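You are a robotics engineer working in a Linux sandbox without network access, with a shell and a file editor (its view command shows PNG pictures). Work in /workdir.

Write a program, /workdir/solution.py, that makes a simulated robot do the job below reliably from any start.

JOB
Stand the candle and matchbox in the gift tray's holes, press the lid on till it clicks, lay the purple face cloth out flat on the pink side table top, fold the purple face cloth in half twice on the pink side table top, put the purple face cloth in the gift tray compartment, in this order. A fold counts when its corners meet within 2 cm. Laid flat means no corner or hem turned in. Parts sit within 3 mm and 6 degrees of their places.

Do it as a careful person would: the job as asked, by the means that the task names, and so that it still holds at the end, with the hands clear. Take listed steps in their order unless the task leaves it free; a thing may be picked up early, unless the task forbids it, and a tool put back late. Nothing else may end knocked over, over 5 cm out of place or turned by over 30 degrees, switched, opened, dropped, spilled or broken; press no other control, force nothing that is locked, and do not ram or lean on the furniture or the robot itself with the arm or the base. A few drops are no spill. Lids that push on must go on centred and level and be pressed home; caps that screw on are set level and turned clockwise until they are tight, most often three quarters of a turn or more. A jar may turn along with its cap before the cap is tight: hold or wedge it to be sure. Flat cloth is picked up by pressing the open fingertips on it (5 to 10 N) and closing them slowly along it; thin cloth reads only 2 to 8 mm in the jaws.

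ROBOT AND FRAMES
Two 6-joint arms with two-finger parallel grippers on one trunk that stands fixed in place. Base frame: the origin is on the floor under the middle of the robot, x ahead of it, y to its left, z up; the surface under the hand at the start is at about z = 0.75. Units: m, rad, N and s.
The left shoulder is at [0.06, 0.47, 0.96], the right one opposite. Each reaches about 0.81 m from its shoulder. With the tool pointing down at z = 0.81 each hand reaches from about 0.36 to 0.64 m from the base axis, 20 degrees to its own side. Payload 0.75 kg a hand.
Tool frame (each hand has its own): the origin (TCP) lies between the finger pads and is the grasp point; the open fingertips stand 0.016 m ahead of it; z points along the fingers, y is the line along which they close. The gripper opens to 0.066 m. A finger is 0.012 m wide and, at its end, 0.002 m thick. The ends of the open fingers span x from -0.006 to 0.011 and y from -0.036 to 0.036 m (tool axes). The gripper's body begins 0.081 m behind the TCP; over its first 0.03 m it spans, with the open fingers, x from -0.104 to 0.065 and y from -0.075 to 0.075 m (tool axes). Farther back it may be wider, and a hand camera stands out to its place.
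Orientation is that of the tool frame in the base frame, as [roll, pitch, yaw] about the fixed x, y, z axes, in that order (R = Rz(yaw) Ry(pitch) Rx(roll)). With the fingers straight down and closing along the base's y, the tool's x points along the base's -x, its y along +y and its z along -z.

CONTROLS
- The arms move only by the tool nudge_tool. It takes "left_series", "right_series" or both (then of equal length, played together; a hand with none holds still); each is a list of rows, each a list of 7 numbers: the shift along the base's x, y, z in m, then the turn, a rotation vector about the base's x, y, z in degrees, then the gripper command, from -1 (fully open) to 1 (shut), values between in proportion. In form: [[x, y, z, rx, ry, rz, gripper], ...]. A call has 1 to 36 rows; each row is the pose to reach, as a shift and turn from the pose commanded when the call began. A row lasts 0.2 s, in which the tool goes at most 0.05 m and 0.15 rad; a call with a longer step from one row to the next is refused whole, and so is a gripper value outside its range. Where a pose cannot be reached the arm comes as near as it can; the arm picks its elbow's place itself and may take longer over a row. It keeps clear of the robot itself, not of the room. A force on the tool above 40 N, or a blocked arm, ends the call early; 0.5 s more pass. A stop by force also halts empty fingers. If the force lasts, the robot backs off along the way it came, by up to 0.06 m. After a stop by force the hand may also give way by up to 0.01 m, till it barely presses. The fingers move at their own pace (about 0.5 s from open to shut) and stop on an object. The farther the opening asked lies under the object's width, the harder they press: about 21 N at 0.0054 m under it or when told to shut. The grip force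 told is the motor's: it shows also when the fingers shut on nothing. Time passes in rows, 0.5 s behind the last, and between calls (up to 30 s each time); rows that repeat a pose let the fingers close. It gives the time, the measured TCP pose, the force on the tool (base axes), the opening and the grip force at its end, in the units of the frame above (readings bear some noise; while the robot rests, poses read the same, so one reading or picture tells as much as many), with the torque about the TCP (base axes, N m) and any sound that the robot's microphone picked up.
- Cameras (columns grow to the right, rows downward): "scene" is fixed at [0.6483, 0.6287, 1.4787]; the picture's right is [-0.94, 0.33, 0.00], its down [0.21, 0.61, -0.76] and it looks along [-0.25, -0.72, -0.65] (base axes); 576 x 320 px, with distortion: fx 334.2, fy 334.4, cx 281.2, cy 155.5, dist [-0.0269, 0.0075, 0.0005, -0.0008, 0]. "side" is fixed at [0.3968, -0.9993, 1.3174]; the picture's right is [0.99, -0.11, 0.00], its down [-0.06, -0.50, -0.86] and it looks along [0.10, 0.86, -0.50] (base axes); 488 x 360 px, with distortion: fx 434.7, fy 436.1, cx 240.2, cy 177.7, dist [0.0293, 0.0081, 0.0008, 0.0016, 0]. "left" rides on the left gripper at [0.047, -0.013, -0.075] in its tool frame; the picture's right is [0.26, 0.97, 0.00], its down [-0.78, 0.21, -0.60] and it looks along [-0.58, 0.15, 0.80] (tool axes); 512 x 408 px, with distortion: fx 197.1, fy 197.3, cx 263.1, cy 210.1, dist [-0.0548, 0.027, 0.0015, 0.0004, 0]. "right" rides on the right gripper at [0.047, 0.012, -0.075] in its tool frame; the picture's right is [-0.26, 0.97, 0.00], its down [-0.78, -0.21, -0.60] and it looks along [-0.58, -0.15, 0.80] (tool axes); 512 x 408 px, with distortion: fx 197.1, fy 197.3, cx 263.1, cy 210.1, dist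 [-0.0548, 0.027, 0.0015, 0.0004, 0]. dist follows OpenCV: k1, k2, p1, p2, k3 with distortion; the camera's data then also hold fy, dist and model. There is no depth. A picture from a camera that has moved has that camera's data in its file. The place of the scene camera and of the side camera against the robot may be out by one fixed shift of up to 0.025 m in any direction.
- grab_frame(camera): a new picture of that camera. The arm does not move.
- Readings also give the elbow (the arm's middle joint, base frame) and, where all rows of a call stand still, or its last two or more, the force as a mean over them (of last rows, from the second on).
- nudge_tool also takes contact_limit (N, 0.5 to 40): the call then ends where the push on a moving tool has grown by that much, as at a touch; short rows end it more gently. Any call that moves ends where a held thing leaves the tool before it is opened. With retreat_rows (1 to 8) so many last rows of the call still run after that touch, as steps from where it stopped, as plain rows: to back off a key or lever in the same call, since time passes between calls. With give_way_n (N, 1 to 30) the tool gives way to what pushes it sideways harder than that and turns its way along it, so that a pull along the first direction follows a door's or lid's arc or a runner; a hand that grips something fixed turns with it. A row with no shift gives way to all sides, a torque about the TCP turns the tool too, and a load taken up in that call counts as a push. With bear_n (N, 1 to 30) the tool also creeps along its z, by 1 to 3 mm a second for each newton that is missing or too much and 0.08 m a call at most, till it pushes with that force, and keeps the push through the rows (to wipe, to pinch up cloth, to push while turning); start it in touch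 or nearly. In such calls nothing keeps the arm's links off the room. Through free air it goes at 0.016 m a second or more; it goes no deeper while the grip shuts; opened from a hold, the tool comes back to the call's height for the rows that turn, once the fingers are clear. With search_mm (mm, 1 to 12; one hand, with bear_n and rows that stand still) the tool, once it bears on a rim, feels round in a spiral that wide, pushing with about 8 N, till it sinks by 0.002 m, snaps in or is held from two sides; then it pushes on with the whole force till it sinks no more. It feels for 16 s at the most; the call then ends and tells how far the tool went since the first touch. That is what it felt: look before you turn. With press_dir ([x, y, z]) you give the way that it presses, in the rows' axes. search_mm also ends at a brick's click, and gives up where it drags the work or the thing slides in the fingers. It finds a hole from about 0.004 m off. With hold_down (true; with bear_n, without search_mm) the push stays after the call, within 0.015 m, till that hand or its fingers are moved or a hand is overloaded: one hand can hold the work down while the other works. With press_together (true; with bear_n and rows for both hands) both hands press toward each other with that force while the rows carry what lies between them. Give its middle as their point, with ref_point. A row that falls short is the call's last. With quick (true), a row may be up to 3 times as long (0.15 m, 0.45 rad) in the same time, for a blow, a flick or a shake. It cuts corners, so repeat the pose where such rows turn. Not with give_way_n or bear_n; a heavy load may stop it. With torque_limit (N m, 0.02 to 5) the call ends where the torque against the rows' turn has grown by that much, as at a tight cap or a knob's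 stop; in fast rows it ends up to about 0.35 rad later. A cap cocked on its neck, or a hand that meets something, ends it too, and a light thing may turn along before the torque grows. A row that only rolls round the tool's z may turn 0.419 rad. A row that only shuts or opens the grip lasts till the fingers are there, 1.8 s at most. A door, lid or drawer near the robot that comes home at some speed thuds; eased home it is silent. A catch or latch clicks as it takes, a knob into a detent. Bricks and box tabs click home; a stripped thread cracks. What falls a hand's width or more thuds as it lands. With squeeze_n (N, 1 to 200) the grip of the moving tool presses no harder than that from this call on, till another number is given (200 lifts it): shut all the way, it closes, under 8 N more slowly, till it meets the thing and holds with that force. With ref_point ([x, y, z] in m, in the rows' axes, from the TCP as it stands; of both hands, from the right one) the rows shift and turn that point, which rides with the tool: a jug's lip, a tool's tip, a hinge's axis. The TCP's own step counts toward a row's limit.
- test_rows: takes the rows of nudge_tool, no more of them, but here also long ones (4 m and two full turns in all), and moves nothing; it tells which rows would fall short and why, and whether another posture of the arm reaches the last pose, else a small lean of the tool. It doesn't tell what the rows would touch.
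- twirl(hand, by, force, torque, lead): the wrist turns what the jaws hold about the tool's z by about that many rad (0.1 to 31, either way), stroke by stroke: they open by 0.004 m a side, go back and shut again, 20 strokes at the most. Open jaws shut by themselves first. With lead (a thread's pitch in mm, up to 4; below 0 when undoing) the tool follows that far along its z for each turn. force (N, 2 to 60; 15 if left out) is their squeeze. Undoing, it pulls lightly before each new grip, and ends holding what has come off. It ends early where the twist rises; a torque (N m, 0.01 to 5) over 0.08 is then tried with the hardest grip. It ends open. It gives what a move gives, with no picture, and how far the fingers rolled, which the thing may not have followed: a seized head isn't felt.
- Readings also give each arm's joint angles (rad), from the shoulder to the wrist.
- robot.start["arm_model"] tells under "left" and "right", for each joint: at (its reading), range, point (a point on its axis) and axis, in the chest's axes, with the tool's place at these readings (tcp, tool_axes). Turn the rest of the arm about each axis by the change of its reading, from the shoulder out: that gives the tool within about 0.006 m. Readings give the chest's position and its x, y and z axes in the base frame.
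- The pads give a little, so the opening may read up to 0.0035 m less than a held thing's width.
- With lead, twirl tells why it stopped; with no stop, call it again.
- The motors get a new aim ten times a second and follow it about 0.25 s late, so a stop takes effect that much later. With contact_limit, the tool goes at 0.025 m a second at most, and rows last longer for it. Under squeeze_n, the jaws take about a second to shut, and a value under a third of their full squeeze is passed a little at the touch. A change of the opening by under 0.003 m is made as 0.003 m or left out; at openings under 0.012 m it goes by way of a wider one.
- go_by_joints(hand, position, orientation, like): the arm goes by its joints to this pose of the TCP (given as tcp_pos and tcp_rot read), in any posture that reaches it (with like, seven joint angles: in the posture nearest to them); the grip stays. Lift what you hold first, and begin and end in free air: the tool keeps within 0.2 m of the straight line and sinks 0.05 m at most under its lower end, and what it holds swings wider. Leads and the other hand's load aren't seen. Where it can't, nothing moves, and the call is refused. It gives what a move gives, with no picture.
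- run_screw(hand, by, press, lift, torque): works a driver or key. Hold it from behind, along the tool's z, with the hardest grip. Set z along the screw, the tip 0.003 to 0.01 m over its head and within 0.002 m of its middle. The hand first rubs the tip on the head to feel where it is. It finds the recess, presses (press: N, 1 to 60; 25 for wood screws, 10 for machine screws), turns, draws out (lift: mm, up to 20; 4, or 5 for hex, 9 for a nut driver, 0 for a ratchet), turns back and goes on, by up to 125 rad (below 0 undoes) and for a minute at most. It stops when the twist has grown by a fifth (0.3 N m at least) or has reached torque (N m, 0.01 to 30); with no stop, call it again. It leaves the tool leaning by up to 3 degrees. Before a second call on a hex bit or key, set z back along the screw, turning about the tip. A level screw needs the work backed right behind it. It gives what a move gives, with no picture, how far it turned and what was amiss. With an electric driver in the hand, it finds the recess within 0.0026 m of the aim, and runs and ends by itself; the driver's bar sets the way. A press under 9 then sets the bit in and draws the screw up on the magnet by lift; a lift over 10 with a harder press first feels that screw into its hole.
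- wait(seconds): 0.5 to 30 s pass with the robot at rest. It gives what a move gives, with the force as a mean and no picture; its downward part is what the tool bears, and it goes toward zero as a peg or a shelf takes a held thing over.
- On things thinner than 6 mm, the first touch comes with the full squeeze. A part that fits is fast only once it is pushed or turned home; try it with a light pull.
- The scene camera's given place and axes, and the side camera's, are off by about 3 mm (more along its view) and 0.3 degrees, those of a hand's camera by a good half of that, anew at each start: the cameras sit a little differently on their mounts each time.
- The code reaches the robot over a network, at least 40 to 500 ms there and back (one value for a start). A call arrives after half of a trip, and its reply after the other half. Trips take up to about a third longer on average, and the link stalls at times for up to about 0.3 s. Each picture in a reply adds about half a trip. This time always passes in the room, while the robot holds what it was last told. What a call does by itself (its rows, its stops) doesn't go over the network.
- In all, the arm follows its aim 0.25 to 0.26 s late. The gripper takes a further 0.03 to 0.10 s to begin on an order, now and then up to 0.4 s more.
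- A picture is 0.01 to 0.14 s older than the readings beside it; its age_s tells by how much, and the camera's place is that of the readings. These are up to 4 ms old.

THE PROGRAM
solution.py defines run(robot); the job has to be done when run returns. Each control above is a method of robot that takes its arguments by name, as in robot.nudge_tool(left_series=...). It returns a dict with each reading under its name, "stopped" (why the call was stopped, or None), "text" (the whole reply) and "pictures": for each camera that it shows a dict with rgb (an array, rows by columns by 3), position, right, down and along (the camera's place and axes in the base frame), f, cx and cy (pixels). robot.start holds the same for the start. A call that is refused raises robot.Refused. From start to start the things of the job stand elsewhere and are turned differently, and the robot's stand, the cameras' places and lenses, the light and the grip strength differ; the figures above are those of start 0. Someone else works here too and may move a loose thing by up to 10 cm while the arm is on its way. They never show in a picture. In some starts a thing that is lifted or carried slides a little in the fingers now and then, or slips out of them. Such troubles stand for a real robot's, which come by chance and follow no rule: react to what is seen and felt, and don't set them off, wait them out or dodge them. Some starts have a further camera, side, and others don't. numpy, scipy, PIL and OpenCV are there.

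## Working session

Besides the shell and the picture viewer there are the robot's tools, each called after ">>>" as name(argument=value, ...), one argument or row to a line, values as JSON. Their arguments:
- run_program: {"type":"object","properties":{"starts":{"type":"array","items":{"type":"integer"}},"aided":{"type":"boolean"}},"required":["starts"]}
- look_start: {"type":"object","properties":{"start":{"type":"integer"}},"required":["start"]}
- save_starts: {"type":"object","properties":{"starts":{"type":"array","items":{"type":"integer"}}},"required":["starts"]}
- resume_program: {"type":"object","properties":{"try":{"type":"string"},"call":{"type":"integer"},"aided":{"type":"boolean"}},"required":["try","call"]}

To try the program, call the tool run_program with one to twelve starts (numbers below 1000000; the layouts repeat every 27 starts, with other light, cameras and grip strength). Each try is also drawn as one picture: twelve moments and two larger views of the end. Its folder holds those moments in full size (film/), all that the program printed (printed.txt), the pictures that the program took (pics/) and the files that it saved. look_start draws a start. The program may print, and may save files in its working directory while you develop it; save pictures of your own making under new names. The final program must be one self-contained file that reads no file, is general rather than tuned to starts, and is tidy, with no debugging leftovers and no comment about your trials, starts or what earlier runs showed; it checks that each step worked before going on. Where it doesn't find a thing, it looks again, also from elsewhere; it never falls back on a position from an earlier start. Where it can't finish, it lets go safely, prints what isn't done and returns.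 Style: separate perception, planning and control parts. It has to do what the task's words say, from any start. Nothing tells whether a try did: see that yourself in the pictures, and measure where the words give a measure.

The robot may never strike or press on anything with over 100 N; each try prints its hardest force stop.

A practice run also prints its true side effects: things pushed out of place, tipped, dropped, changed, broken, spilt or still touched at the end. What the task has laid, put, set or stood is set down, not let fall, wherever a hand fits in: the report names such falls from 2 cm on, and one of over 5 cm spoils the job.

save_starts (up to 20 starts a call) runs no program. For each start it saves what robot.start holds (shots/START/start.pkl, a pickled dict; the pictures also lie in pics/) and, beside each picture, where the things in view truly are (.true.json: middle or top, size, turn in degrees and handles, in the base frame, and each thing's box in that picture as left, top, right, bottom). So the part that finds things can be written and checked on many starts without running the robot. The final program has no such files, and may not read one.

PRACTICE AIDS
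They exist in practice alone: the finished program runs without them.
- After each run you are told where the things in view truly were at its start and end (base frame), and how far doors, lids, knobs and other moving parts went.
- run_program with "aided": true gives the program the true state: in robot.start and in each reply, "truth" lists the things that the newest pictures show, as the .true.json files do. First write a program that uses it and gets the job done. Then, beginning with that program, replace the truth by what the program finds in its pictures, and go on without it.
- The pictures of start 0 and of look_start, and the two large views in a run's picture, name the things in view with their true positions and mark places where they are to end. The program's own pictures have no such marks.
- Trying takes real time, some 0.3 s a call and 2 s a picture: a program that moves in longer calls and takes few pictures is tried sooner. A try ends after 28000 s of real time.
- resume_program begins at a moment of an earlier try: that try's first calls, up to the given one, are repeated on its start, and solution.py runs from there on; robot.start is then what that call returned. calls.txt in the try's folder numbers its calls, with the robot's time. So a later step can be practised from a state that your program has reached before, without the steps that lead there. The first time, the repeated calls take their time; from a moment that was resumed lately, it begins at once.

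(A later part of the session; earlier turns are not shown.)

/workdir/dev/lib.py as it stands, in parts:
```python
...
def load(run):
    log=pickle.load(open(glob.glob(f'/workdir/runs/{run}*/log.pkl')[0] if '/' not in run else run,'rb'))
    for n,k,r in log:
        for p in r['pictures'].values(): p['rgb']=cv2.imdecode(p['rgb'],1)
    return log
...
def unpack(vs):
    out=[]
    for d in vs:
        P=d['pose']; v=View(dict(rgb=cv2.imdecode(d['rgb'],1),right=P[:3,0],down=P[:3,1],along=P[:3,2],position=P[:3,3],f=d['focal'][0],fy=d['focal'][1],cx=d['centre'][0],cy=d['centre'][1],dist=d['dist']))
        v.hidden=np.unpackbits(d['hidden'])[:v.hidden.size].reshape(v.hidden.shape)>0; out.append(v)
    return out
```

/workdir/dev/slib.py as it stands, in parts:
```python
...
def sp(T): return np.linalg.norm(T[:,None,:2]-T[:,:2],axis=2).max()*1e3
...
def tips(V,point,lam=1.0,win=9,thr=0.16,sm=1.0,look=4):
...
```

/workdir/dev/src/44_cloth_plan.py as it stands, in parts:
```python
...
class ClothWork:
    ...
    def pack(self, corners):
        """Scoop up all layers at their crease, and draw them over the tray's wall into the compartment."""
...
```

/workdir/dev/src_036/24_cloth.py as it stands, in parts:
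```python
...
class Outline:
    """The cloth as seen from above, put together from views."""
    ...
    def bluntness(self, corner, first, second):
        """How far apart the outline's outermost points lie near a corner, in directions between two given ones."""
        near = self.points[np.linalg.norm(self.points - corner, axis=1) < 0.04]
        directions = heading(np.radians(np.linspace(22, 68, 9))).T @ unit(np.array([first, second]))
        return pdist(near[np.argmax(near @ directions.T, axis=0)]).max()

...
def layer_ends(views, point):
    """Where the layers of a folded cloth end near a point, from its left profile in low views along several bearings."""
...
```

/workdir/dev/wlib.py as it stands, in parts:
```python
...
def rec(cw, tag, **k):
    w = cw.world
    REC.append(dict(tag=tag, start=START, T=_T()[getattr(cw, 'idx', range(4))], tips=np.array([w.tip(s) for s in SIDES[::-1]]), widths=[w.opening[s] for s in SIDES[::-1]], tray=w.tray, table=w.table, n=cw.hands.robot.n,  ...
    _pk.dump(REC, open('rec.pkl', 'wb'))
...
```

```bash
cd /workdir; cat > dev/t101.py <<'E'
exec(open('/workdir/dev/slib.py').read())
R=sum([pickle.load(open(f,'rb')) for f in sorted(glob.glob('/workdir/dev/folds*.pkl'))],[]); F=[]
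for r in R:
    V=unpack(r['views']); e=layer_ends(V,r['box'][2]); T=r['T']; b=r['slid']['box']; o=Outline.__new__(Outline); o.points=r['slid']['points']
    F.append(dict(id=r['id'],true=sp(T),est=sp(e) if len(e)>1 else 99,mis=r['slid']['misfit']*1e3,far=np.linalg.norm(b[2]-b[1])*1e3,blunt=o.bluntness(b[2],b[2]-b[1],b[2]-b[3])*1e3,
      sides=np.linalg.norm(b-np.roll(b,-1,0),axis=1)*1e3,d=(T[[0,1,3],:2]-T[2,:2])*1e3,e=e,packed=(r['packed']['T'][[0,1,3],:2]-r['packed']['T'][2,:2])*1e3 if 'packed' in r else None))
pickle.dump(F,open('/workdir/dev/feat.pkl','wb'))
for f in sorted(F,key=lambda f:f['true']): print('%-10s %2.0f est %4.1f mis %4.1f far %3.0f bl %2.0f'%tuple(f[k] for k in 'id true est mis far blunt'.split()),np.round(f['d'].ravel()).astype(int),'' if f['packed'] is None else round(sp(np.r_[f['packed'],[[0,0]]]/1e3)))
E
python3 dev/t101.py
```

```text
029s73.19   5 est  2.5 mis  7.6 far 137 bl  7 [ 2  2  1 -1 -3  0] 17
030s88.7    5 est  6.9 mis  6.6 far 133 bl 12 [ 0  1 -5  2 -3  0] 11
029s74.6    8 est  6.9 mis 10.8 far 143 bl 20 [ 4  5  7 -2  1  1] 14
036s115.22  9 est  8.0 mis 10.3 far 133 bl  7 [ 3  7 -2  6 -2  0] 
030s80.9    9 est  7.4 mis  6.4 far 142 bl  5 [ 2  3 -2 -5  1 -2] 11
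029s71.23   9 est  5.9 mis  7.4 far 139 bl 11 [-3  5 -3 -4 -2 -1] 11
030s85.7    9 est  9.6 mis  4.4 far 132 bl  4 [ 1  2 -8  1 -1 -1] 11
036s114.7   9 est  8.2 mis  5.0 far 137 bl  3 [ 5  1  4 -8  0 -1] 13
029s67.6    9 est  8.5 mis  6.0 far 136 bl 11 [ 2 -4 -2 -9 -1 -1] 6
030s82.24  10 est  3.2 mis 10.9 far 132 bl  6 [ 0  0  4  0 -6 -2] 16
029s71.43  11 est 10.7 mis  5.5 far 134 bl  6 [ -7  -8  -4 -10  -8  -5] 26
030s86.6   11 est 10.0 mis  5.2 far 132 bl  6 [ 3  0 -8 -2 -1  0] 13
036s116.16 11 est 10.2 mis  7.0 far 136 bl  6 [11  2  2  3  7 -3] 11
029s77.25  11 est  6.3 mis  5.9 far 133 bl 15 [ 5 -7 -1 -7 -3  1] 14
030s87.8   11 est  7.3 mis  5.2 far 138 bl  4 [-7  7 -9  4 -8  8] 10
036s113.6  11 est 12.1 mis  9.6 far 135 bl  6 [ 7  9 -1  2  5 -1] 
030s79.7   11 est 10.0 mis  6.3 far 144 bl  6 [-3 11 -8  1  1  2] 13
036s117.7  12 est 10.7 mis  4.7 far 140 bl  3 [ 2  7 -8  1 -2  2] 12
036s113.15 12 est  8.4 mis  6.6 far 137 bl 17 [ 2 -4  4 -9 -7 -5] 17
029s68.31  12 est 10.2 mis  4.6 far 142 bl  4 [-2 10 -6 -1 -1  6] 12
036s119.21 12 est 14.3 mis  4.4 far 131 bl 14 [ 3 -9 -8 -5 -3 -1] 
036s115.59 12 est 11.5 mis 10.5 far 146 bl  2 [ 4  9  4 -3  2  1] 17
029s71.9   12 est 10.4 mis  4.6 far 139 bl  5 [11  2  8 -9 11  0] 21
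029s70.7   12 est 11.0 mis  7.4 far 142 bl  3 [ 3  8 -2 -3  3 -1] 13
036s111.18 12 est 13.9 mis  8.7 far 135 bl 23 [  0  -3   5 -11  -1  -1] 
029s76.7   12 est 11.9 mis 13.9 far 144 bl 16 [ 5  8  9 -3 -3 -1] 21
029s69.18  12 est  8.0 mis  7.7 far 140 bl 12 [ 6  3  2 -5 -5  5] 16
029s68.21  12 est 10.0 mis  5.7 far 134 bl 12 [ -3  -4  -3 -12  -4  -5] 9
036s111.27 13 est 10.5 mis  7.9 far 141 bl  4 [ -3   2  -1 -10  -3   3] 16
029s67.17  13 est 11.3 mis  7.9 far 144 bl  4 [ 9  7  7 -6  6  0] 23
036s112.28 13 est 11.2 mis  4.7 far 144 bl  5 [-1  6 -3 -7 -1  2] 14
036s115.13 14 est  9.2 mis  9.3 far 147 bl 20 [-2  7  2 -6  6 -2] 
036s118.8  14 est 12.1 mis  4.0 far 141 bl  4 [  8   1   4 -12   5  -3] 
036s119.73 14 est 14.0 mis  9.8 far 144 bl  5 [ 7 12  3  2 10  0] 
029s68.11  14 est 10.9 mis  5.5 far 142 bl  6 [-7  8 -6 -6 -4  5] 22
030s83.22  14 est 12.5 mis  4.7 far 142 bl  2 [ 2  6  1 -8  1  1] 14
030s82.16  14 est 13.9 mis  4.8 far 143 bl  4 [-2 14 -9  5  3  1] 
036s119.102 14 est 11.8 mis 10.7 far 136 bl 22 [ -5  -1   5 -11   0  -7] 20
036s112.6  15 est 14.7 mis  6.9 far 138 bl 15 [ 6  4 -5 13 -1 -1] 
029s72.7   15 est  9.2 mis  5.5 far 138 bl  3 [  8  -3   4 -10  -6   1] 17
036s118.32 15 est 12.6 mis  4.3 far 142 bl  5 [ 2  5 -3 -9 -3  5] 14
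036s84.27  15 est  6.5 mis  6.7 far 138 bl 15 [  1   2   2  -5 -10   4] 19
029s76.30  15 est 11.5 mis  5.0 far 139 bl  4 [  5  -3   1 -15   3   0] 19
029s78.6   15 est 13.0 mis  6.6 far 139 bl 21 [ -1  -3   2 -15  -3  -4] 14
036s119.54 15 est 13.1 mis  5.5 far 142 bl  4 [ 0  6  2 -9 -1  2] 
036s110.6  15 est 11.7 mis  4.0 far 140 bl  4 [ 5  5 -1 -9  6  0] 14
036s119.44 15 est 13.7 mis  7.4 far 142 bl 19 [ -2   4   1 -11  -1   0] 
030s83.11  16 est 14.0 mis  4.9 far 143 bl  3 [ 0  8 -7 -6  6 -2] 
036s84.7   16 est 15.3 mis  8.9 far 144 bl 20 [-1  6  4 -9  0 -2] 
029s73.29  16 est 11.9 mis  6.8 far 140 bl 20 [  1  -1   4 -14  -1   1] 18
029s74.19  16 est  7.3 mis  7.3 far 142 bl 21 [ -6  -2   1 -16   0  -5] 16
029s75.14  16 est 16.2 mis  8.7 far 132 bl 23 [  7  -9   6 -15  -4  -3] 20
030s82.6   16 est 14.5 mis  8.3 far 148 bl 20 [ 1 12  4 -4  6 -1] 
036s111.7  16 est 12.6 mis 12.2 far 146 bl 21 [-1 14  6  3  2 -2] 
036s84.17  16 est 12.8 mis 12.0 far 144 bl  5 [ 4 16 -3  8 -1  3] 
029s70.32  17 est 12.7 mis  9.6 far 141 bl  3 [  4  12 -10   3  -3   1] 14
029s77.7   17 est 15.3 mis  7.8 far 140 bl 17 [  3  -1   8 -15   0  -1] 15
029s78.16  17 est 14.0 mis  7.4 far 136 bl 15 [  8 -15  -2  -8   0   0] 28
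036s116.7  17 est 14.8 mis  9.7 far 142 bl 20 [ 9  6 15 -9 -1 -2] 
036s112.16 18 est 12.3 mis  9.4 far 141 bl  5 [10  7 -7  2 -3  4] 
029s73.6   18 est 15.1 mis  5.2 far 136 bl 11 [  2  -5  -2 -18  -1  -2] 15
036s115.50 18 est 14.1 mis 11.1 far 143 bl 26 [ -1   3   8 -13   2  -4] 
036s119.90 18 est 15.2 mis  5.6 far 143 bl 12 [ -7  10 -14  -7   1   2] 
036s115.42 19 est 13.2 mis 10.6 far 147 bl 23 [-8 15  0 -2  1  2] 
029s67.31  19 est 15.4 mis  9.2 far 144 bl 22 [ -1   0   5 -18  -3  -4] 32
029s76.18  19 est 13.8 mis 12.2 far 139 bl 23 [-2  2  7 -8 -6  6] 20
036s118.18 20 est 14.1 mis 12.8 far 146 bl 29 [ -8   4   2 -13   0  -4] 
029s69.32  20 est 16.9 mis 11.5 far 136 bl 23 [  9 -15   6 -15  -6  -2] 29
029s70.21  20 est 19.5 mis  9.6 far 139 bl 26 [ -9  -4   3 -20  -4  -2] 27
030s90.8   21 est  9.2 mis 11.9 far 145 bl 24 [-12  10   1  -6   1  -2] 23
029s69.7   21 est 15.7 mis 10.6 far 135 bl 28 [  0  -6   8 -16  -6   0] 28
029s72.35  23 est 16.9 mis  8.4 far 139 bl 25 [  1  -3   4 -19  -6   2] 23
029s72.18  23 est 22.8 mis 10.6 far 138 bl 26 [ 12 -20   8 -17   8  -7] 31
036s119.6  24 est  8.1 mis  9.5 far 150 bl 17 [-6 23 -4 14 -1  1] 
029s78.27  28 est 14.0 mis  9.8 far 137 bl  4 [  9  10 -18  18  -2  -1] 21
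030s81.8   30 est 11.4 mis  8.6 far 153 bl 16 [-6 29 -5 16  3  2] 31
036s115.32 73 est 33.9 mis 12.5 far 134 bl  8 [  3   5 -16 -66  -1  -2] 
```

```bash
cd /workdir; cat > dev/t102.py <<'E'
import pickle,numpy as np
from scipy.spatial.distance import pdist
F=pickle.load(open('/workdir/dev/feat.pkl','rb'))
S=np.array([f['packed']-f['d'] for f in F if f['id'].startswith('036') and f['packed'] is not None]); print(S.mean(0).round(1).ravel(),S.std(0).round(1).ravel())
rng=np.random.default_rng(0); sh=S[rng.integers(len(S),size=600)]+rng.normal(0,1,(600,3,2))
for f in F:
    f['p']=np.mean([pdist(np.r_[f['d']+s,[[0,0]]]).max()>20 for s in sh]) if f['true']<=20 else 1.0
for name,G in (('all',F),('030+036',[f for f in F if f['id'][:3]!='029'])):
  print(name,len(G),'no check',np.mean([f['p'] for f in G]).round(3))
  for w in (11,12,13,14,15,16,18):
    A=[f for f in G if f['est']<w and f['mis']<0.8*w and f['far']<141+w/2 and f['blunt']<1.5*w]
    B=[f for f in G if f['est']<w and f['mis']<11 and f['far']<147 and f['blunt']<14]
    C=[f for f in G if f['est']<w and f['mis']<9 and f['far']<147 and f['blunt']<13]
    print('  ',w,*['pass %.2f fail %.3f |'%(len(X)/len(G),np.mean([f['p'] for f in X])) for X in (A,B,C)])
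for f in sorted(F,key=lambda f:-f['p']):
    if f['est']<15 and f['p']>0.05 and f['blunt']<23: print('%-11s %2.0f est %4.1f mis %4.1f far %3.0f bl %2.0f p %.2f'%tuple(f[k] for k in 'id true est mis far blunt p'.split()),np.round(f['d'].ravel()).astype(int),np.round(f['sides']).astype(int))
E
python3 dev/t102.py
```

```text
[-2.5  1.1  2.9 -1.5 -1.8  1. ] [0.9 1.4 2.2 3.1 0.8 1.9]
all 77 no check 0.327
   11 pass 0.29 fail 0.096 | pass 0.29 fail 0.074 | pass 0.26 fail 0.078 |
   12 pass 0.36 fail 0.101 | pass 0.36 fail 0.083 | pass 0.32 fail 0.086 |
   13 pass 0.45 fail 0.095 | pass 0.44 fail 0.083 | pass 0.36 fail 0.092 |
   14 pass 0.58 fail 0.135 | pass 0.48 fail 0.113 | pass 0.39 fail 0.097 |
   15 pass 0.71 fail 0.158 | pass 0.51 fail 0.112 | pass 0.40 fail 0.098 |
   16 pass 0.84 fail 0.226 | pass 0.53 fail 0.125 | pass 0.43 fail 0.115 |
   18 pass 0.91 fail 0.260 | pass 0.53 fail 0.125 | pass 0.43 fail 0.115 |
030+036 45 no check 0.281
   11 pass 0.24 fail 0.074 | pass 0.27 fail 0.036 | pass 0.22 fail 0.035 |
   12 pass 0.31 fail 0.083 | pass 0.33 fail 0.050 | pass 0.27 fail 0.047 |
   13 pass 0.44 fail 0.079 | pass 0.44 fail 0.058 | pass 0.33 fail 0.066 |
   14 pass 0.58 fail 0.103 | pass 0.49 fail 0.069 | pass 0.38 fail 0.079 |
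   15 pass 0.76 fail 0.137 | pass 0.53 fail 0.072 | pass 0.40 fail 0.081 |
   16 pass 0.89 fail 0.195 | pass 0.56 fail 0.084 | pass 0.42 fail 0.096 |
   18 pass 0.91 fail 0.212 | pass 0.56 fail 0.084 | pass 0.42 fail 0.096 |
029s78.27   28 est 14.0 mis  9.8 far 137 bl  4 p 1.00 [  9  10 -18  18  -2  -1] [136 137 143 139]
030s81.8    30 est 11.4 mis  8.6 far 153 bl 16 p 1.00 [-6 29 -5 16  3  2] [140 153 130 140]
036s119.6   24 est  8.1 mis  9.5 far 150 bl 17 p 1.00 [-6 23 -4 14 -1  1] [139 150 133 140]
036s115.42  19 est 13.2 mis 10.6 far 147 bl 23 p 0.93 [-8 15  0 -2  1  2] [142 147 136 138]
029s76.18   19 est 13.8 mis 12.2 far 139 bl 23 p 0.90 [-2  2  7 -8 -6  6] [142 139 142 133]
036s116.7   17 est 14.8 mis  9.7 far 142 bl 20 p 0.87 [ 9  6 15 -9 -1 -2] [143 142 148 134]
029s74.19   16 est  7.3 mis  7.3 far 142 bl 21 p 0.51 [ -6  -2   1 -16   0  -5] [142 142 136 130]
036s84.27   15 est  6.5 mis  6.7 far 138 bl 15 p 0.47 [  1   2   2  -5 -10   4] [140 138 139 133]
030s82.6    16 est 14.5 mis  8.3 far 148 bl 20 p 0.46 [ 1 12  4 -4  6 -1] [143 148 136 133]
029s73.29   16 est 11.9 mis  6.8 far 140 bl 20 p 0.45 [  1  -1   4 -14  -1   1] [141 140 139 133]
029s72.7    15 est  9.2 mis  5.5 far 138 bl  3 p 0.42 [  8  -3   4 -10  -6   1] [140 138 140 135]
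036s119.102 14 est 11.8 mis 10.7 far 136 bl 22 p 0.38 [ -5  -1   5 -11   0  -7] [142 136 138 137]
036s119.44  15 est 13.7 mis  7.4 far 142 bl 19 p 0.34 [ -2   4   1 -11  -1   0] [140 142 137 134]
036s119.54  15 est 13.1 mis  5.5 far 142 bl  4 p 0.30 [ 0  6  2 -9 -1  2] [139 142 137 134]
036s111.7   16 est 12.6 mis 12.2 far 146 bl 21 p 0.29 [-1 14  6  3  2 -2] [143 146 138 134]
036s115.13  14 est  9.2 mis  9.3 far 147 bl 20 p 0.22 [-2  7  2 -6  6 -2] [141 147 133 136]
029s76.7    12 est 11.9 mis 13.9 far 144 bl 16 p 0.20 [ 5  8  9 -3 -3 -1] [147 144 140 135]
029s76.30   15 est 11.5 mis  5.0 far 139 bl  4 p 0.18 [  5  -3   1 -15   3   0] [140 139 135 132]
029s68.11   14 est 10.9 mis  5.5 far 142 bl  6 p 0.18 [-7  8 -6 -6 -4  5] [139 142 128 136]
036s118.32  15 est 12.6 mis  4.3 far 142 bl  5 p 0.16 [ 2  5 -3 -9 -3  5] [137 142 137 135]
029s78.6    15 est 13.0 mis  6.6 far 139 bl 21 p 0.16 [ -1  -3   2 -15  -3  -4] [140 139 134 134]
030s83.22   14 est 12.5 mis  4.7 far 142 bl  2 p 0.16 [ 2  6  1 -8  1  1] [139 142 134 133]
036s111.27  13 est 10.5 mis  7.9 far 141 bl  4 p 0.14 [ -3   2  -1 -10  -3   3] [141 141 134 133]
029s78.16   17 est 14.0 mis  7.4 far 136 bl 15 p 0.14 [  8 -15  -2  -8   0   0] [139 136 134 128]
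036s113.15  12 est  8.4 mis  6.6 far 137 bl 17 p 0.12 [ 2 -4  4 -9 -7 -5] [141 137 138 135]
036s110.6   15 est 11.7 mis  4.0 far 140 bl  4 p 0.12 [ 5  5 -1 -9  6  0] [140 140 133 134]
030s83.11   16 est 14.0 mis  4.9 far 143 bl  3 p 0.12 [ 0  8 -7 -6  6 -2] [139 143 130 135]
029s67.17   13 est 11.3 mis  7.9 far 144 bl  4 p 0.10 [ 9  7  7 -6  6  0] [142 144 137 133]
036s112.28  13 est 11.2 mis  4.7 far 144 bl  5 p 0.10 [-1  6 -3 -7 -1  2] [140 144 132 135]
036s118.8   14 est 12.1 mis  4.0 far 141 bl  4 p 0.10 [  8   1   4 -12   5  -3] [142 141 136 135]
036s115.59  12 est 11.5 mis 10.5 far 146 bl  2 p 0.10 [ 4  9  4 -3  2  1] [143 146 140 137]
029s69.18   12 est  8.0 mis  7.7 far 140 bl 12 p 0.09 [ 6  3  2 -5 -5  5] [142 140 136 137]
036s111.18  12 est 13.9 mis  8.7 far 135 bl 23 p 0.09 [  0  -3   5 -11  -1  -1] [139 135 139 134]
029s67.6     9 est  8.5 mis  6.0 far 136 bl 11 p 0.09 [ 2 -4 -2 -9 -1 -1] [140 136 132 132]
029s71.9    12 est 10.4 mis  4.6 far 139 bl  5 p 0.09 [11  2  8 -9 11  0] [143 139 135 135]
029s77.25   11 est  6.3 mis  5.9 far 133 bl 15 p 0.09 [ 5 -7 -1 -7 -3  1] [139 133 134 132]
036s114.7    9 est  8.2 mis  5.0 far 137 bl  3 p 0.09 [ 5  1  4 -8  0 -1] [140 137 136 136]
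029s68.21   12 est 10.0 mis  5.7 far 134 bl 12 p 0.09 [ -3  -4  -3 -12  -4  -5] [141 134 132 132]
029s68.31   12 est 10.2 mis  4.6 far 142 bl  4 p 0.08 [-2 10 -6 -1 -1  6] [138 142 130 134]
029s70.7    12 est 11.0 mis  7.4 far 142 bl  3 p 0.08 [ 3  8 -2 -3  3 -1] [144 142 132 135]
029s71.43   11 est 10.7 mis  5.5 far 134 bl  6 p 0.08 [ -7  -8  -4 -10  -8  -5] [146 134 130 132]
029s74.6     8 est  6.9 mis 10.8 far 143 bl 20 p 0.08 [ 4  5  7 -2  1  1] [141 143 141 136]
030s82.24   10 est  3.2 mis 10.9 far 132 bl  6 p 0.08 [ 0  0  4  0 -6 -2] [146 132 135 137]
029s71.23    9 est  5.9 mis  7.4 far 139 bl 11 p 0.08 [-3  5 -3 -4 -2 -1] [141 139 133 136]
036s119.73  14 est 14.0 mis  9.8 far 144 bl  5 p 0.08 [ 7 12  3  2 10  0] [144 144 130 135]
030s79.7    11 est 10.0 mis  6.3 far 144 bl  6 p 0.07 [-3 11 -8  1  1  2] [144 144 129 133]
036s84.17   16 est 12.8 mis 12.0 far 144 bl  5 p 0.07 [ 4 16 -3  8 -1  3] [142 144 136 136]
029s70.32   17 est 12.7 mis  9.6 far 141 bl  3 p 0.06 [  4  12 -10   3  -3   1] [140 141 137 137]
030s82.16   14 est 13.9 mis  4.8 far 143 bl  4 p 0.06 [-2 14 -9  5  3  1] [140 143 131 134]
```

```bash
cd /workdir; cat > dev/t103.py <<'E'
import pickle,glob,numpy as np
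np.set_printoptions(precision=2,suppress=True,linewidth=200)
X=[]
for f in sorted(glob.glob('/workdir/runs/0[23]*/rec.pkl')):
    R=pickle.load(open(f,'rb')); run=f.split('/')[-2][:3]
    if run<'029': continue
    for i,r in enumerate(R):
        if r['tag']=='second' and r.get('box') is not None:
            a=[q for q in R[:i] if q['tag']=='first'][-1]; Rm=r['table'][:2,:2]
            A=a['T'][:,:2]@Rm*1e3; B=r['T'][:,:2]@Rm*1e3
            X.append([int(run),*(A[0]-A[1]),*(A[3]-A[2]),*(B[0]-B[1]),*(B[3]-B[2]),*((B[0]+B[1])/2-(B[2]+B[3])/2)])
X=np.array(X); X=X[np.abs(X[:,1:]).max(1)<35]; pickle.dump(X,open('/workdir/dev/xy.pkl','wb'))
names='f01x f01y f32x f32y s01x s01y s32x s32y mx my'.split()
for run in np.unique(X[:,0]): Y=X[X[:,0]==run,1:]; print(int(run),len(Y),'mean',Y.mean(0).round(1),'sd',Y.std(0).round(1))
A=np.c_[X[:,1:5],np.ones(len(X))]
for k in range(5,11):
    c=np.linalg.lstsq(A,X[:,k],rcond=None)[0]; print(names[k-1],c,'res',(X[:,k]-A@c).std().round(1),'sd',X[:,k].std().round(1))
E
python3 dev/t103.py
```

```text
Traceback (most recent call last):
  File "/workdir/dev/t103.py", line 8, in <module>
    if r['tag']=='second' and r.get('box') is not None:
       ~^^^^^^^
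TypeError: tuple indices must be integers or slices, not str
```

```bash
cd /workdir; sed -i "s/    if run<'029': continue/    if run<'029' or not isinstance(R[0],dict): continue/" dev/t103.py; python3 dev/t103.py
```

```text
29 33 mean [-0.5 13.3 -3.7 -0.9  2.2  8.7 -1.9 -0.3  2.2 -4.8] sd [7.4 5.1 4.7 3.6 7.3 6.9 4.1 3.2 4.  6.2]
30 13 mean [-0.4 11.8 -1.3  0.3  2.9  7.8  0.1  0.4 -3.2  4.1] sd [5.1 5.7 4.7 2.9 6.5 6.2 4.  2.8 3.4 5.7]
35 16 mean [ 1.9 12.6 -1.2  0.9  1.7 10.9  1.1  0.4 -3.7  4.7] sd [7.1 2.8 3.6 4.3 7.6 2.2 3.6 3.3 2.7 4.4]
36 31 mean [ 0.7 12.6 -2.3 -0.3  1.1  9.4  0.1 -0.3  0.7  1.2] sd [6.4 5.2 4.1 3.3 7.  6.5 3.9 2.8 3.9 5.7]
s01x [ 0.89 -0.05  0.09  0.2   2.5 ] res 3.7 sd 7.2
s01y [-0.43 -0.44  0.18  0.25 15.35] res 4.4 sd 6.2
s32x [ 0.01 -0.03  0.8  -0.02  1.92] res 1.9 sd 4.1
s32y [ 0.04 -0.02 -0.06  0.74  0.16] res 1.3 sd 3.0
mx [-0.12 -0.02 -0.24 -0.28 -0.47] res 4.1 sd 4.4
my [ 0.28 -0.05  0.38  0.62  1.74] res 6.0 sd 6.9
```

```bash
cd /workdir; cat dev/t95.py | head -30; python3 dev/t95.py | tail -40 | cut -c1-170
```

```text
exec(open('/workdir/dev/lib.py').read())
O=sum([pickle.load(open(f,'rb')) for p in sys.argv[1:] for f in sorted(glob.glob('/workdir/runs/%s*/pack.pkl'%p))],[])
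I=lambda v:str(np.round(np.asarray(v)*1e3).astype(int))
for o in sorted(O,key=lambda o:(o['depth'],o['roll'],o['step'])):
    print(o['start'],o['n'],'d%.0f roll%.2f st%.0f F%d r%d'%(o['depth']*1e3,o['roll'],o['step']*1e3,o['force'],o['rows']),'w %.1f %.1f %.1f'%(o['w0']*1e3,o.get('w1',0)*1e3,o.get('w2',0)*1e3),'R0',I(o['R0'][:,1]),'shift',I((o['R1']-o['R0'])[:,1]) if 'R1' in o else '', 'push',I(o['pushed'][:2]))
```

```bash
cd /workdir; sed -i "s/'R0',I(o\['R0'\]\[:,1\]),'shift',I((o\['R1'\]-o\['R0'\])\[:,1\])/'R0',I(o['R0'][:,:2].ravel()),'shift',I((o['R1']-o['R0'])[:,:2].ravel())/" dev/t95.py; python3 dev/t95.py 035 | cut -c1-170; cat dev/e22.py
```

```text
103 359 d36 roll0.15 st11 F11 r4 w 9.0 8.4 8.4 R0 [ 0 -2 -7  8  6 -6] shift [ 1 -2  1 -5  4 -4] push [ 1 13]
104 433 d36 roll0.15 st11 F11 r4 w 8.1 8.1 7.8 R0 [ 1  5 -1  9 -2 -4] shift [ 2 -2  0 -1  5 -3] push [-8 17]
108 278 d36 roll0.15 st11 F11 r4 w 8.7 8.6 8.6 R0 [12 -2  6  7  3 -5] shift [ 0  3 -2  3  5  1] push [7 9]
105 278 d36 roll0.15 st16 F7 r4 w 9.5 8.6 8.6 R0 [-4  6 -7 19 -9  8] shift [ 0 -2 -1 -2  7 -5] push [-3 16]
106 411 d36 roll0.15 st16 F7 r8 w 9.6 8.8 8.8 R0 [  2   3   4  11 -13   4] shift [-2  1 -2  2  3  1] push [-1 11]
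104 509 d36 roll0.30 st11 F7 r8 w 11.1 10.3 10.0 R0 [ 8 11  0 24  3 24] shift [ -9 -13  -8  -8  -5 -20] push [-5 15]
105 414 d36 roll0.30 st11 F11 r4 w 10.5 9.0 8.8 R0 [ 0  3 -1 11 -4 -1] shift [ 2 -6  5 -5  9 -4] push [8 5]
105 119 d36 roll0.30 st16 F11 r8 w 7.8 7.8 7.8 R0 [-1  5 -2 13 -6  2] shift [-1 -2 -3 -3  7 -6] push [  0 -20]
107 113 d36 roll0.30 st16 F7 r8 w 8.8 8.3 8.1 R0 [-3 -2 -7  8  1 -3] shift [-2  2 -2  2  0  2] push [-4 13]
108 141 d36 roll0.30 st16 F11 r4 w 11.0 9.1 9.1 R0 [  2   5   2  21 -11  13] shift [0 4 1 3 8 2] push [3 9]
103 195 d44 roll0.00 st11 F7 r8 w 9.3 9.0 9.0 R0 [ 2 -2 -4  8 -3 -4] shift [  0  -3   0 -10   1 -11] push [5 4]
104 290 d44 roll0.00 st11 F7 r8 w 12.7 12.4 12.4 R0 [ 25 -10   5  18  14   7] shift [-8 -5 -4 -3 -6 -6] push [9 3]
107 278 d44 roll0.00 st11 F7 r4 w 12.6 12.1 12.1 R0 [-2 -1  3  0 -5 -7] shift [-1  0 -1  0  5  1] push [10  3]
104 138 d44 roll0.15 st11 F11 r8 w 13.0 12.7 12.7 R0 [26 -8 19  8 25 -7] shift [-3  2 -3  7 -1  9] push [11  6]
104 122 d44 roll0.15 st16 F7 r8 w 13.0 12.4 12.2 R0 [14 -1 10 16 14  1] shift [-8  9 -8 11 -7 14] push [7 8]
104 267 d44 roll0.15 st16 F11 r8 w 13.2 12.4 12.2 R0 [ 14 -13  -9  19   1   5] shift [-4  5 -1  5 -1  4] push [17  0]
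106 117 d44 roll0.15 st16 F7 r4 w 10.4 9.8 9.6 R0 [ 2 -2  0  6 -1 -6] shift [-3 -3 -4 -5  0 -2] push [1 6]
103 491 d44 roll0.30 st11 F11 r4 w 14.7 13.5 13.2 R0 [ 1 -3 -2 10  3 -4] shift [1 2 4 2 7 2] push [7 9]
103 528 d44 roll0.30 st11 F7 r4 w 12.3 12.0 11.7 R0 [12 12  1 30 12 15] shift [ -4 -16   0 -11  -1 -13] push [6 7]
104 244 d44 roll0.30 st11 F11 r8 w 11.9 11.6 11.6 R0 [ 16 -16  -3  12   6  -4] shift [-5  7 -4  9 -3 12] push [ 3 11]
104 479 d44 roll0.30 st11 F7 r4 w 11.1 10.5 10.3 R0 [  0  15 -14  26  -2  10] shift [ -1 -13  -3 -10   0 -13] push [-2 18]
107 129 d44 roll0.30 st11 F11 r4 w 11.5 9.2 8.8 R0 [-6 19 -1 38 10 30] shift [ -5 -17  -5 -28  -4 -35] push [5 1]
103 232 d44 roll0.30 st16 F11 r4 w 9.0 8.7 8.4 R0 [ -2  11 -19  17 -17  19] shift [  0  -9   0  -1   6 -12] push [-1 13]
104 184 d52 roll0.00 st11 F7 r4 w 12.7 11.9 11.9 R0 [ 21 -10  11  12  20  -6] shift [-4  2 -4  3 -2  5] push [16  4]
104 221 d52 roll0.00 st11 F11 r8 w 12.4 11.9 11.6 R0 [ 16 -12   0  15  10  -1] shift [-3  3 -3  2 -3  5] push [13  8]
108 388 d52 roll0.00 st11 F7 r4 w 14.1 13.1 12.9 R0 [ 2  0 -7 17 -6  6] shift [-1  4  2  6  7  6] push [11 10]
104 456 d52 roll0.00 st16 F11 r4 w 9.2 8.4 8.4 R0 [  2  13 -10  27   2  14] shift [  1 -10   4 -11   3 -15] push [12  7]
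107 429 d52 roll0.00 st16 F7 r8 w 14.8 13.9 13.9 R0 [ -4   2 -11  10  -1  -2] shift [ 2 -4  4 -3  5 -5] push [7 7]
103 551 d52 roll0.15 st11 F7 r4 w 12.9 12.6 12.6 R0 [17 10 -4 34 12 17] shift [-10  -9  -7  -7  -7  -7] push [ 2 12]
108 404 d52 roll0.15 st11 F7 r8 w 13.7 13.3 13.1 R0 [ 8 10 -2 29  6 16] shift [-20  21 -18  23 -15  21] push [ 3 16]
104 92 d52 roll0.15 st16 F11 r4 w 13.8 12.7 12.7 R0 [ 2 -3 -6  8 -9 -1] shift [1 3 2 3 5 4] push [ 4 14]
104 161 d52 roll0.30 st16 F11 r4 w 12.4 12.4 12.2 R0 [ 24 -10  14  10  23  -6] shift [-2  4 -3  7 -1 10] push [ 1 15]
def run(robot):
    hands = Hands(robot, World(robot.start)); get_bearings(hands); w = hands.world; hands.look_at('right', lookouts(w)[1], 0.37)
    cw = ClothWork(hands); rng = np.random.default_rng(START); out = []; cw.corners_meet = lambda within: spread4() < 25
    rel4 = lambda: (_T()[cw.idx][[3, 0, 1], :2] - _T()[cw.idx][2, :2])
    while robot.n < CALLS:
        if cw.stack is None or spread4() > 38:
            if robot.n > CALLS - 150: break
            cw.fold()
        goal = w.in_tray(COMPARTMENT)[:2]; spot = cw.place(cw.measure(goal)[0], 0.118)
        if np.linalg.norm(cw.stack.mean(0) - spot) > 0.014 or abs(unit(cw.stack[1] - cw.stack[0])[1]) > 0.12: cw.stack = cw.slide('left', cw.stack, spot)
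        if cw.stack is None: continue
        p = choose(rng); corners = cw.stack; middle = corners.mean(0); way = unit(corners[2] + corners[3] - corners[0] - corners[1])
        pinch = cw.pinch_at('right', None, corners[:2].mean(0) + p['depth'] * way, way, p['gap'], p['step'])
        if not pinch: note('R nopinch'); cw.stack = cw.slide('left', cw.stack, spot); continue
        cw.hover([pinch]); hands.look('right'); R0 = rel4(); c0 = _T()[cw.idx][2]; n0 = robot.n
        hands.touch({'right': pinch.pose}, p['force']); pinch.spot = w.tip('right')[:2] + way * pinch.gap / 2; tip0 = w.tip('right'); rows = []
        twist = np.r_[way * (p['drift'] * pinch.gap - 0.016 * p['roll']), 0, np.r_[heading(bearing(way) - np.pi / 2), 0] * p['roll']]
        for share in np.linspace(0, 1, p['rows'] + 1)[1:]:
            hands.gap['right'] = pinch.gap * (1 - share); rows.append(hands._row('right', share * twist))
        hands._nudge({'right': rows}, bear_n=p['force'], press_dir=[0, 0, -1]); hands.grip(['right'], 0); w0 = w.opening['right']; c1 = _T()[cw.idx][2]; tip1 = w.tip('right')
        o = dict(p, start=START, n=n0, w0=w0, R0=R0, pushed=c1 - c0, tip0=tip0, tip1=tip1, lean=lean_of(pinch.pose))
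        if cw.lift([pinch]):
            o['w1'] = w.opening['right']; goal = goal + pinch.spot - middle; at = lambda *step: hands.posture('right', at_height(*step), pinch.pose[:3, :3])
            hands.follow({'right': [at(*s) for s in [(pinch.spot - 0.02 * way, 0.06), (goal + 0.05 * way, 0.06), (goal, 0.035)]]}, 0.015)
            o.update(w2=w.opening['right'], R1=rel4())
            if hands.holds('right'):
                hands.follow({'right': [at(*s) for s in [(goal + 0.03 * way, 0.12), (goal + 0.06 * way, 0.17), (pinch.spot + 0.07 * way, 0.17), (pinch.spot + 0.06 * way, 0.11), (pinch.spot + 0.01 * way, 0.06), (pinch.spot - 0.008 * way, 0.03)]]}, 0.022)
            cw.release(['right'], -way, 0.058); o['R2'] = rel4()
        out.append(o); _pk.dump(out, open('pack.pkl', 'wb')); cw.near = _T()[:, :2].mean(0) - 0.05; cw.stack = cw.folded_corners(4)
    withdraw(hands)
```

```bash
cd /workdir; cat > dev/t104.py <<'E'
exec(open('/workdir/dev/slib.py').read())
R=sum([pickle.load(open(f,'rb')) for f in sorted(glob.glob('/workdir/dev/folds*.pkl'))],[]); F=pickle.load(open('/workdir/dev/feat.pkl','rb'))
for r,f in zip(R,F):
    X,P=tips(unpack(r['views']),r['box'][2],thr=0.12); f['X']=X*1e3; f['Tz']=(r['T'][:,2]-0.75)*1e3; f['Trel']=(r['T'][:,:2]-r['box'][2])*1e3
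pickle.dump(F,open('/workdir/dev/feat.pkl','wb'))
for f in F[-32::2]:
    T=f['Trel']-f['Trel'].mean(0); X=f['X'].copy(); X[:,:2]-=X[:,:2].mean(0)
    print(f['id'],' '.join('%d,%d@%d'%(*np.round(T[k]),f['Tz'][k]) for k in (2,3,0,1)),' | ',' '.join('%d,%d@%d'%tuple(np.round(x)) for x in X))
E
python3 dev/t104.py
```

```text
036s110.6 -2,1@3 3,1@9 3,6@14 -3,-8@29  |  -2,-1@5 2,4@15 2,4@15 -2,-7@28
036s111.18 -1,4@6 -2,3@12 -1,1@17 4,-7@18  |  -3,6@6 3,-6@24
036s112.6 0,-4@4 -1,-5@9 6,0@15 -5,9@22  |  0,-8@8 3,2@19 -3,6@22
036s112.28 1,0@3 0,2@9 0,6@15 -2,-7@22  |  1,0@7 0,6@16 -1,-5@23
036s113.15 0,5@3 -7,-1@9 2,0@17 4,-5@23  |  -2,4@5 -2,4@5 0,1@17 1,0@19 2,-4@25 2,-4@27
036s115.13 -1,0@3 4,-2@7 -3,7@8 0,-6@27  |  0,-2@5 1,5@10 -2,4@15 0,-4@26 1,-4@27
036s115.32 4,16@3 3,14@10 7,21@14 -13,-50@36  |  -3,10@5 1,14@15 1,14@16 0,-18@27 2,-20@32
036s115.50 -2,4@7 0,0@12 -3,7@14 6,-10@23  |  -3,5@5 -4,6@14 3,-6@23 3,-6@25
036s116.7 -6,1@3 -7,-1@9 3,7@12 9,-8@20  |  -6,-4@11 0,7@19 1,4@21 6,-7@27
036s117.7 2,-3@3 0,0@8 4,5@13 -6,-2@20  |  1,-5@3 3,3@13 3,3@13 -7,-2@22
036s118.18 2,3@3 2,-1@10 -7,7@11 4,-10@17  |  0,4@5 -3,5@13 2,-9@23
036s119.6 3,-9@6 2,-9@11 -3,14@3 -1,4@18  |  -1,4@5 1,-4@21
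036s119.44 0,2@3 -1,2@11 -2,6@17 2,-9@22  |  1,0@3 -1,4@17 -1,4@17 2,-9@23
036s119.73 -5,-4@3 5,-4@11 2,9@13 -2,-2@21  |  -4,-7@4 3,5@13 3,5@14 -1,-4@23
036s119.102 0,5@6 0,-2@13 -5,4@18 5,-6@26  |  -1,4@4 -1,4@5 -6,3@16 4,-5@25 4,-5@25
036s84.17 0,-7@4 -1,-4@10 4,9@20 -3,1@26  |  -4,-6@9 4,4@22 4,4@22 -3,-2@27
```

```bash
cd /workdir; cat > dev/t105.py <<'E'
import pickle,glob,numpy as np
from scipy.spatial.distance import pdist
F=pickle.load(open('/workdir/dev/feat.pkl','rb'))
S=[f['packed']-f['d'] for f in F if f['id'].startswith('036') and f['packed'] is not None]
for f in glob.glob('/workdir/runs/035*/pack.pkl'):
    S+=[(o['R1']-o['R0'])[[1,2,0]]*1e3 for o in pickle.load(open(f,'rb')) if o['depth']<0.04 and o['roll']<0.2]
S=np.array(S); print(len(S),S.mean(0).round(1).ravel(),S.std(0).round(1).ravel())
rng=np.random.default_rng(0); sh=rng.multivariate_normal(S.mean(0).ravel(),np.cov(S.reshape(-1,6).T),800).reshape(-1,3,2)
def prob(d):
    P=np.concatenate([d+sh,np.zeros((len(sh),1,2))],1); return (np.linalg.norm(P[:,:,None]-P[:,None],axis=3).max((1,2))>20).mean()
for f in F:
    f['p']=prob(f['d']) if f['true']<=20 else 1.0; X=f['X']; top=X[:,2:]>X[:,2].max()-4
    f['e2']=pdist(X[:,:2]+top*[5,-2]).max() if len(X)>1 else 99
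    f['cy']=f['sides'][1]-f['sides'][3]
for name,G in (('all',F),('030+036',[f for f in F if f['id'][:3]!='029'])):
  print(name,len(G),'no check',np.mean([f['p'] for f in G]).round(3))
  for w in (11,12,13,14,15,16):
    A=[f for f in G if f['est']<w and f['mis']<11 and f['far']<147 and f['blunt']<14]
    B=[f for f in G if f['e2']<w and f['est']<15 and f['mis']<11 and f['far']<147 and f['blunt']<14]
    C=[f for f in G if f['e2']<w and f['est']<15 and f['mis']<11 and f['far']<147 and f['blunt']<19]
    print('  ',w,*['pass %.2f fail %.3f |'%(len(X)/len(G),np.mean([f['p'] for f in X])) for X in (A,B,C)])
for f in sorted(F,key=lambda f:f['e2']):
    if f['e2']<15.5 and f['blunt']<19 and f['far']<147: print('%-11s %2.0f est %4.1f e2 %4.1f mis %4.1f far %3.0f bl %2.0f p %.2f'%tuple(f[k] for k in 'id true est e2 mis far blunt p'.split()),np.round(f['d'].ravel()).astype(int))
G=[f for f in F if f['id'][:3]!='029' and f['true']<40]
for a in (0,2,4):
  for b in (0,2,4):
    print(a,b,[np.mean([prob(f['d']+np.array([[0.89*a-b,-0.2*a],[-b,0.2*a],[0.8*c,0]]))<0.04 for f in G]).round(2) for c in (0,2,4)])
E
python3 dev/t105.py
```

```text
16 [-2.   0.6  3.5 -1.6 -1.2  0.6] [1.3 2.1 2.1 3.  1.4 2.1]
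all 77 no check 0.335
   11 pass 0.29 fail 0.063 | pass 0.17 fail 0.004 | pass 0.21 fail 0.039 |
   12 pass 0.36 fail 0.074 | pass 0.21 fail 0.007 | pass 0.25 fail 0.036 |
   13 pass 0.44 fail 0.076 | pass 0.26 fail 0.021 | pass 0.32 fail 0.046 |
   14 pass 0.48 fail 0.107 | pass 0.36 fail 0.056 | pass 0.43 fail 0.069 |
   15 pass 0.51 fail 0.104 | pass 0.47 fail 0.075 | pass 0.55 fail 0.083 |
   16 pass 0.53 fail 0.122 | pass 0.47 fail 0.075 | pass 0.55 fail 0.083 |
030+036 45 no check 0.29
   11 pass 0.27 fail 0.022 | pass 0.20 fail 0.002 | pass 0.24 fail 0.052 |
   12 pass 0.33 fail 0.035 | pass 0.20 fail 0.002 | pass 0.24 fail 0.052 |
   13 pass 0.44 fail 0.052 | pass 0.27 fail 0.012 | pass 0.36 fail 0.053 |
   14 pass 0.49 fail 0.065 | pass 0.33 fail 0.022 | pass 0.42 fail 0.055 |
   15 pass 0.53 fail 0.063 | pass 0.49 fail 0.052 | pass 0.58 fail 0.071 |
   16 pass 0.56 fail 0.077 | pass 0.49 fail 0.052 | pass 0.58 fail 0.071 |
030s88.7     5 est  6.9 e2  1.6 mis  6.6 far 133 bl 12 p 0.00 [ 0  1 -5  2 -3  0]
030s87.8    11 est  7.3 e2  2.2 mis  5.2 far 138 bl  4 p 0.00 [-7  7 -9  4 -8  8]
030s85.7     9 est  9.6 e2  4.7 mis  4.4 far 132 bl  4 p 0.00 [ 1  2 -8  1 -1 -1]
030s86.6    11 est 10.0 e2  5.0 mis  5.2 far 132 bl  6 p 0.00 [ 3  0 -8 -2 -1  0]
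029s73.19    5 est  2.5 e2  5.3 mis  7.6 far 137 bl  7 p 0.00 [ 2  2  1 -1 -3  0]
036s115.22   9 est  8.0 e2  8.0 mis 10.3 far 133 bl  7 p 0.00 [ 3  7 -2  6 -2  0]
030s82.24   10 est  3.2 e2  8.3 mis 10.9 far 132 bl  6 p 0.01 [ 0  0  4  0 -6 -2]
036s117.7   12 est 10.7 e2  8.5 mis  4.7 far 140 bl  3 p 0.00 [ 2  7 -8  1 -2  2]
030s80.9     9 est  7.4 e2  8.6 mis  6.4 far 142 bl  5 p 0.00 [ 2  3 -2 -5  1 -2]
029s71.23    9 est  5.9 e2  9.1 mis  7.4 far 139 bl 11 p 0.01 [-3  5 -3 -4 -2 -1]
029s77.25   11 est  6.3 e2  9.2 mis  5.9 far 133 bl 15 p 0.02 [ 5 -7 -1 -7 -3  1]
036s119.21  12 est 14.3 e2 10.3 mis  4.4 far 131 bl 14 p 0.00 [ 3 -9 -8 -5 -3 -1]
029s68.31   12 est 10.2 e2 10.3 mis  4.6 far 142 bl  4 p 0.02 [-2 10 -6 -1 -1  6]
036s84.27   15 est  6.5 e2 10.3 mis  6.7 far 138 bl 15 p 0.56 [  1   2   2  -5 -10   4]
029s67.6     9 est  8.5 e2 10.5 mis  6.0 far 136 bl 11 p 0.01 [ 2 -4 -2 -9 -1 -1]
030s79.7    11 est 10.0 e2 10.5 mis  6.3 far 144 bl  6 p 0.01 [-3 11 -8  1  1  2]
029s70.7    12 est 11.0 e2 11.4 mis  7.4 far 142 bl  3 p 0.01 [ 3  8 -2 -3  3 -1]
029s71.43   11 est 10.7 e2 11.6 mis  5.5 far 134 bl  6 p 0.01 [ -7  -8  -4 -10  -8  -5]
029s68.21   12 est 10.0 e2 11.7 mis  5.7 far 134 bl 12 p 0.03 [ -3  -4  -3 -12  -4  -5]
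036s113.6   11 est 12.1 e2 12.1 mis  9.6 far 135 bl  6 p 0.00 [ 7  9 -1  2  5 -1]
036s114.7    9 est  8.2 e2 12.1 mis  5.0 far 137 bl  3 p 0.03 [ 5  1  4 -8  0 -1]
029s69.18   12 est  8.0 e2 12.2 mis  7.7 far 140 bl 12 p 0.20 [ 6  3  2 -5 -5  5]
036s112.6   15 est 14.7 e2 12.4 mis  6.9 far 138 bl 15 p 0.01 [ 6  4 -5 13 -1 -1]
036s113.15  12 est  8.4 e2 12.8 mis  6.6 far 137 bl 17 p 0.15 [ 2 -4  4 -9 -7 -5]
036s84.17   16 est 12.8 e2 12.8 mis 12.0 far 144 bl  5 p 0.05 [ 4 16 -3  8 -1  3]
036s110.6   15 est 11.7 e2 12.8 mis  4.0 far 140 bl  4 p 0.10 [ 5  5 -1 -9  6  0]
029s67.17   13 est 11.3 e2 13.1 mis  7.9 far 144 bl  4 p 0.09 [ 9  7  7 -6  6  0]
030s83.11   16 est 14.0 e2 13.1 mis  4.9 far 143 bl  3 p 0.10 [ 0  8 -7 -6  6 -2]
029s70.32   17 est 12.7 e2 13.4 mis  9.6 far 141 bl  3 p 0.00 [  4  12 -10   3  -3   1]
036s112.28  13 est 11.2 e2 13.5 mis  4.7 far 144 bl  5 p 0.08 [-1  6 -3 -7 -1  2]
029s68.11   14 est 10.9 e2 13.6 mis  5.5 far 142 bl  6 p 0.23 [-7  8 -6 -6 -4  5]
029s72.7    15 est  9.2 e2 13.6 mis  5.5 far 138 bl  3 p 0.51 [  8  -3   4 -10  -6   1]
029s71.9    12 est 10.4 e2 13.6 mis  4.6 far 139 bl  5 p 0.11 [11  2  8 -9 11  0]
030s82.16   14 est 13.9 e2 13.9 mis  4.8 far 143 bl  4 p 0.01 [-2 14 -9  5  3  1]
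036s111.27  13 est 10.5 e2 14.0 mis  7.9 far 141 bl  4 p 0.21 [ -3   2  -1 -10  -3   3]
029s78.16   17 est 14.0 e2 14.0 mis  7.4 far 136 bl 15 p 0.07 [  8 -15  -2  -8   0   0]
036s119.73  14 est 14.0 e2 14.0 mis  9.8 far 144 bl  5 p 0.01 [ 7 12  3  2 10  0]
029s76.30   15 est 11.5 e2 14.2 mis  5.0 far 139 bl  4 p 0.32 [  5  -3   1 -15   3   0]
036s116.16  11 est 10.2 e2 14.2 mis  7.0 far 136 bl  6 p 0.00 [11  2  2  3  7 -3]
036s118.32  15 est 12.6 e2 14.4 mis  4.3 far 142 bl  5 p 0.22 [ 2  5 -3 -9 -3  5]
036s118.8   14 est 12.1 e2 14.5 mis  4.0 far 141 bl  4 p 0.13 [  8   1   4 -12   5  -3]
036s115.59  12 est 11.5 e2 14.5 mis 10.5 far 146 bl  2 p 0.08 [ 4  9  4 -3  2  1]
030s83.22   14 est 12.5 e2 14.9 mis  4.7 far 142 bl  2 p 0.17 [ 2  6  1 -8  1  1]
036s119.90  18 est 15.2 e2 15.1 mis  5.6 far 143 bl 12 p 0.41 [ -7  10 -14  -7   1   2]
029s76.7    12 est 11.9 e2 15.5 mis 13.9 far 144 bl 16 p 0.20 [ 5  8  9 -3 -3 -1]
0 0 [np.float64(0.39), np.float64(0.39), np.float64(0.41)]
0 2 [np.float64(0.39), np.float64(0.39), np.float64(0.39)]
0 4 [np.float64(0.39), np.float64(0.39), np.float64(0.39)]
2 0 [np.float64(0.43), np.float64(0.43), np.float64(0.45)]
2 2 [np.float64(0.45), np.float64(0.45), np.float64(0.45)]
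2 4 [np.float64(0.45), np.float64(0.48), np.float64(0.43)]
4 0 [np.float64(0.45), np.float64(0.45), np.float64(0.48)]
4 2 [np.float64(0.48), np.float64(0.48), np.float64(0.48)]
4 4 [np.float64(0.52), np.float64(0.52), np.float64(0.5)]
```

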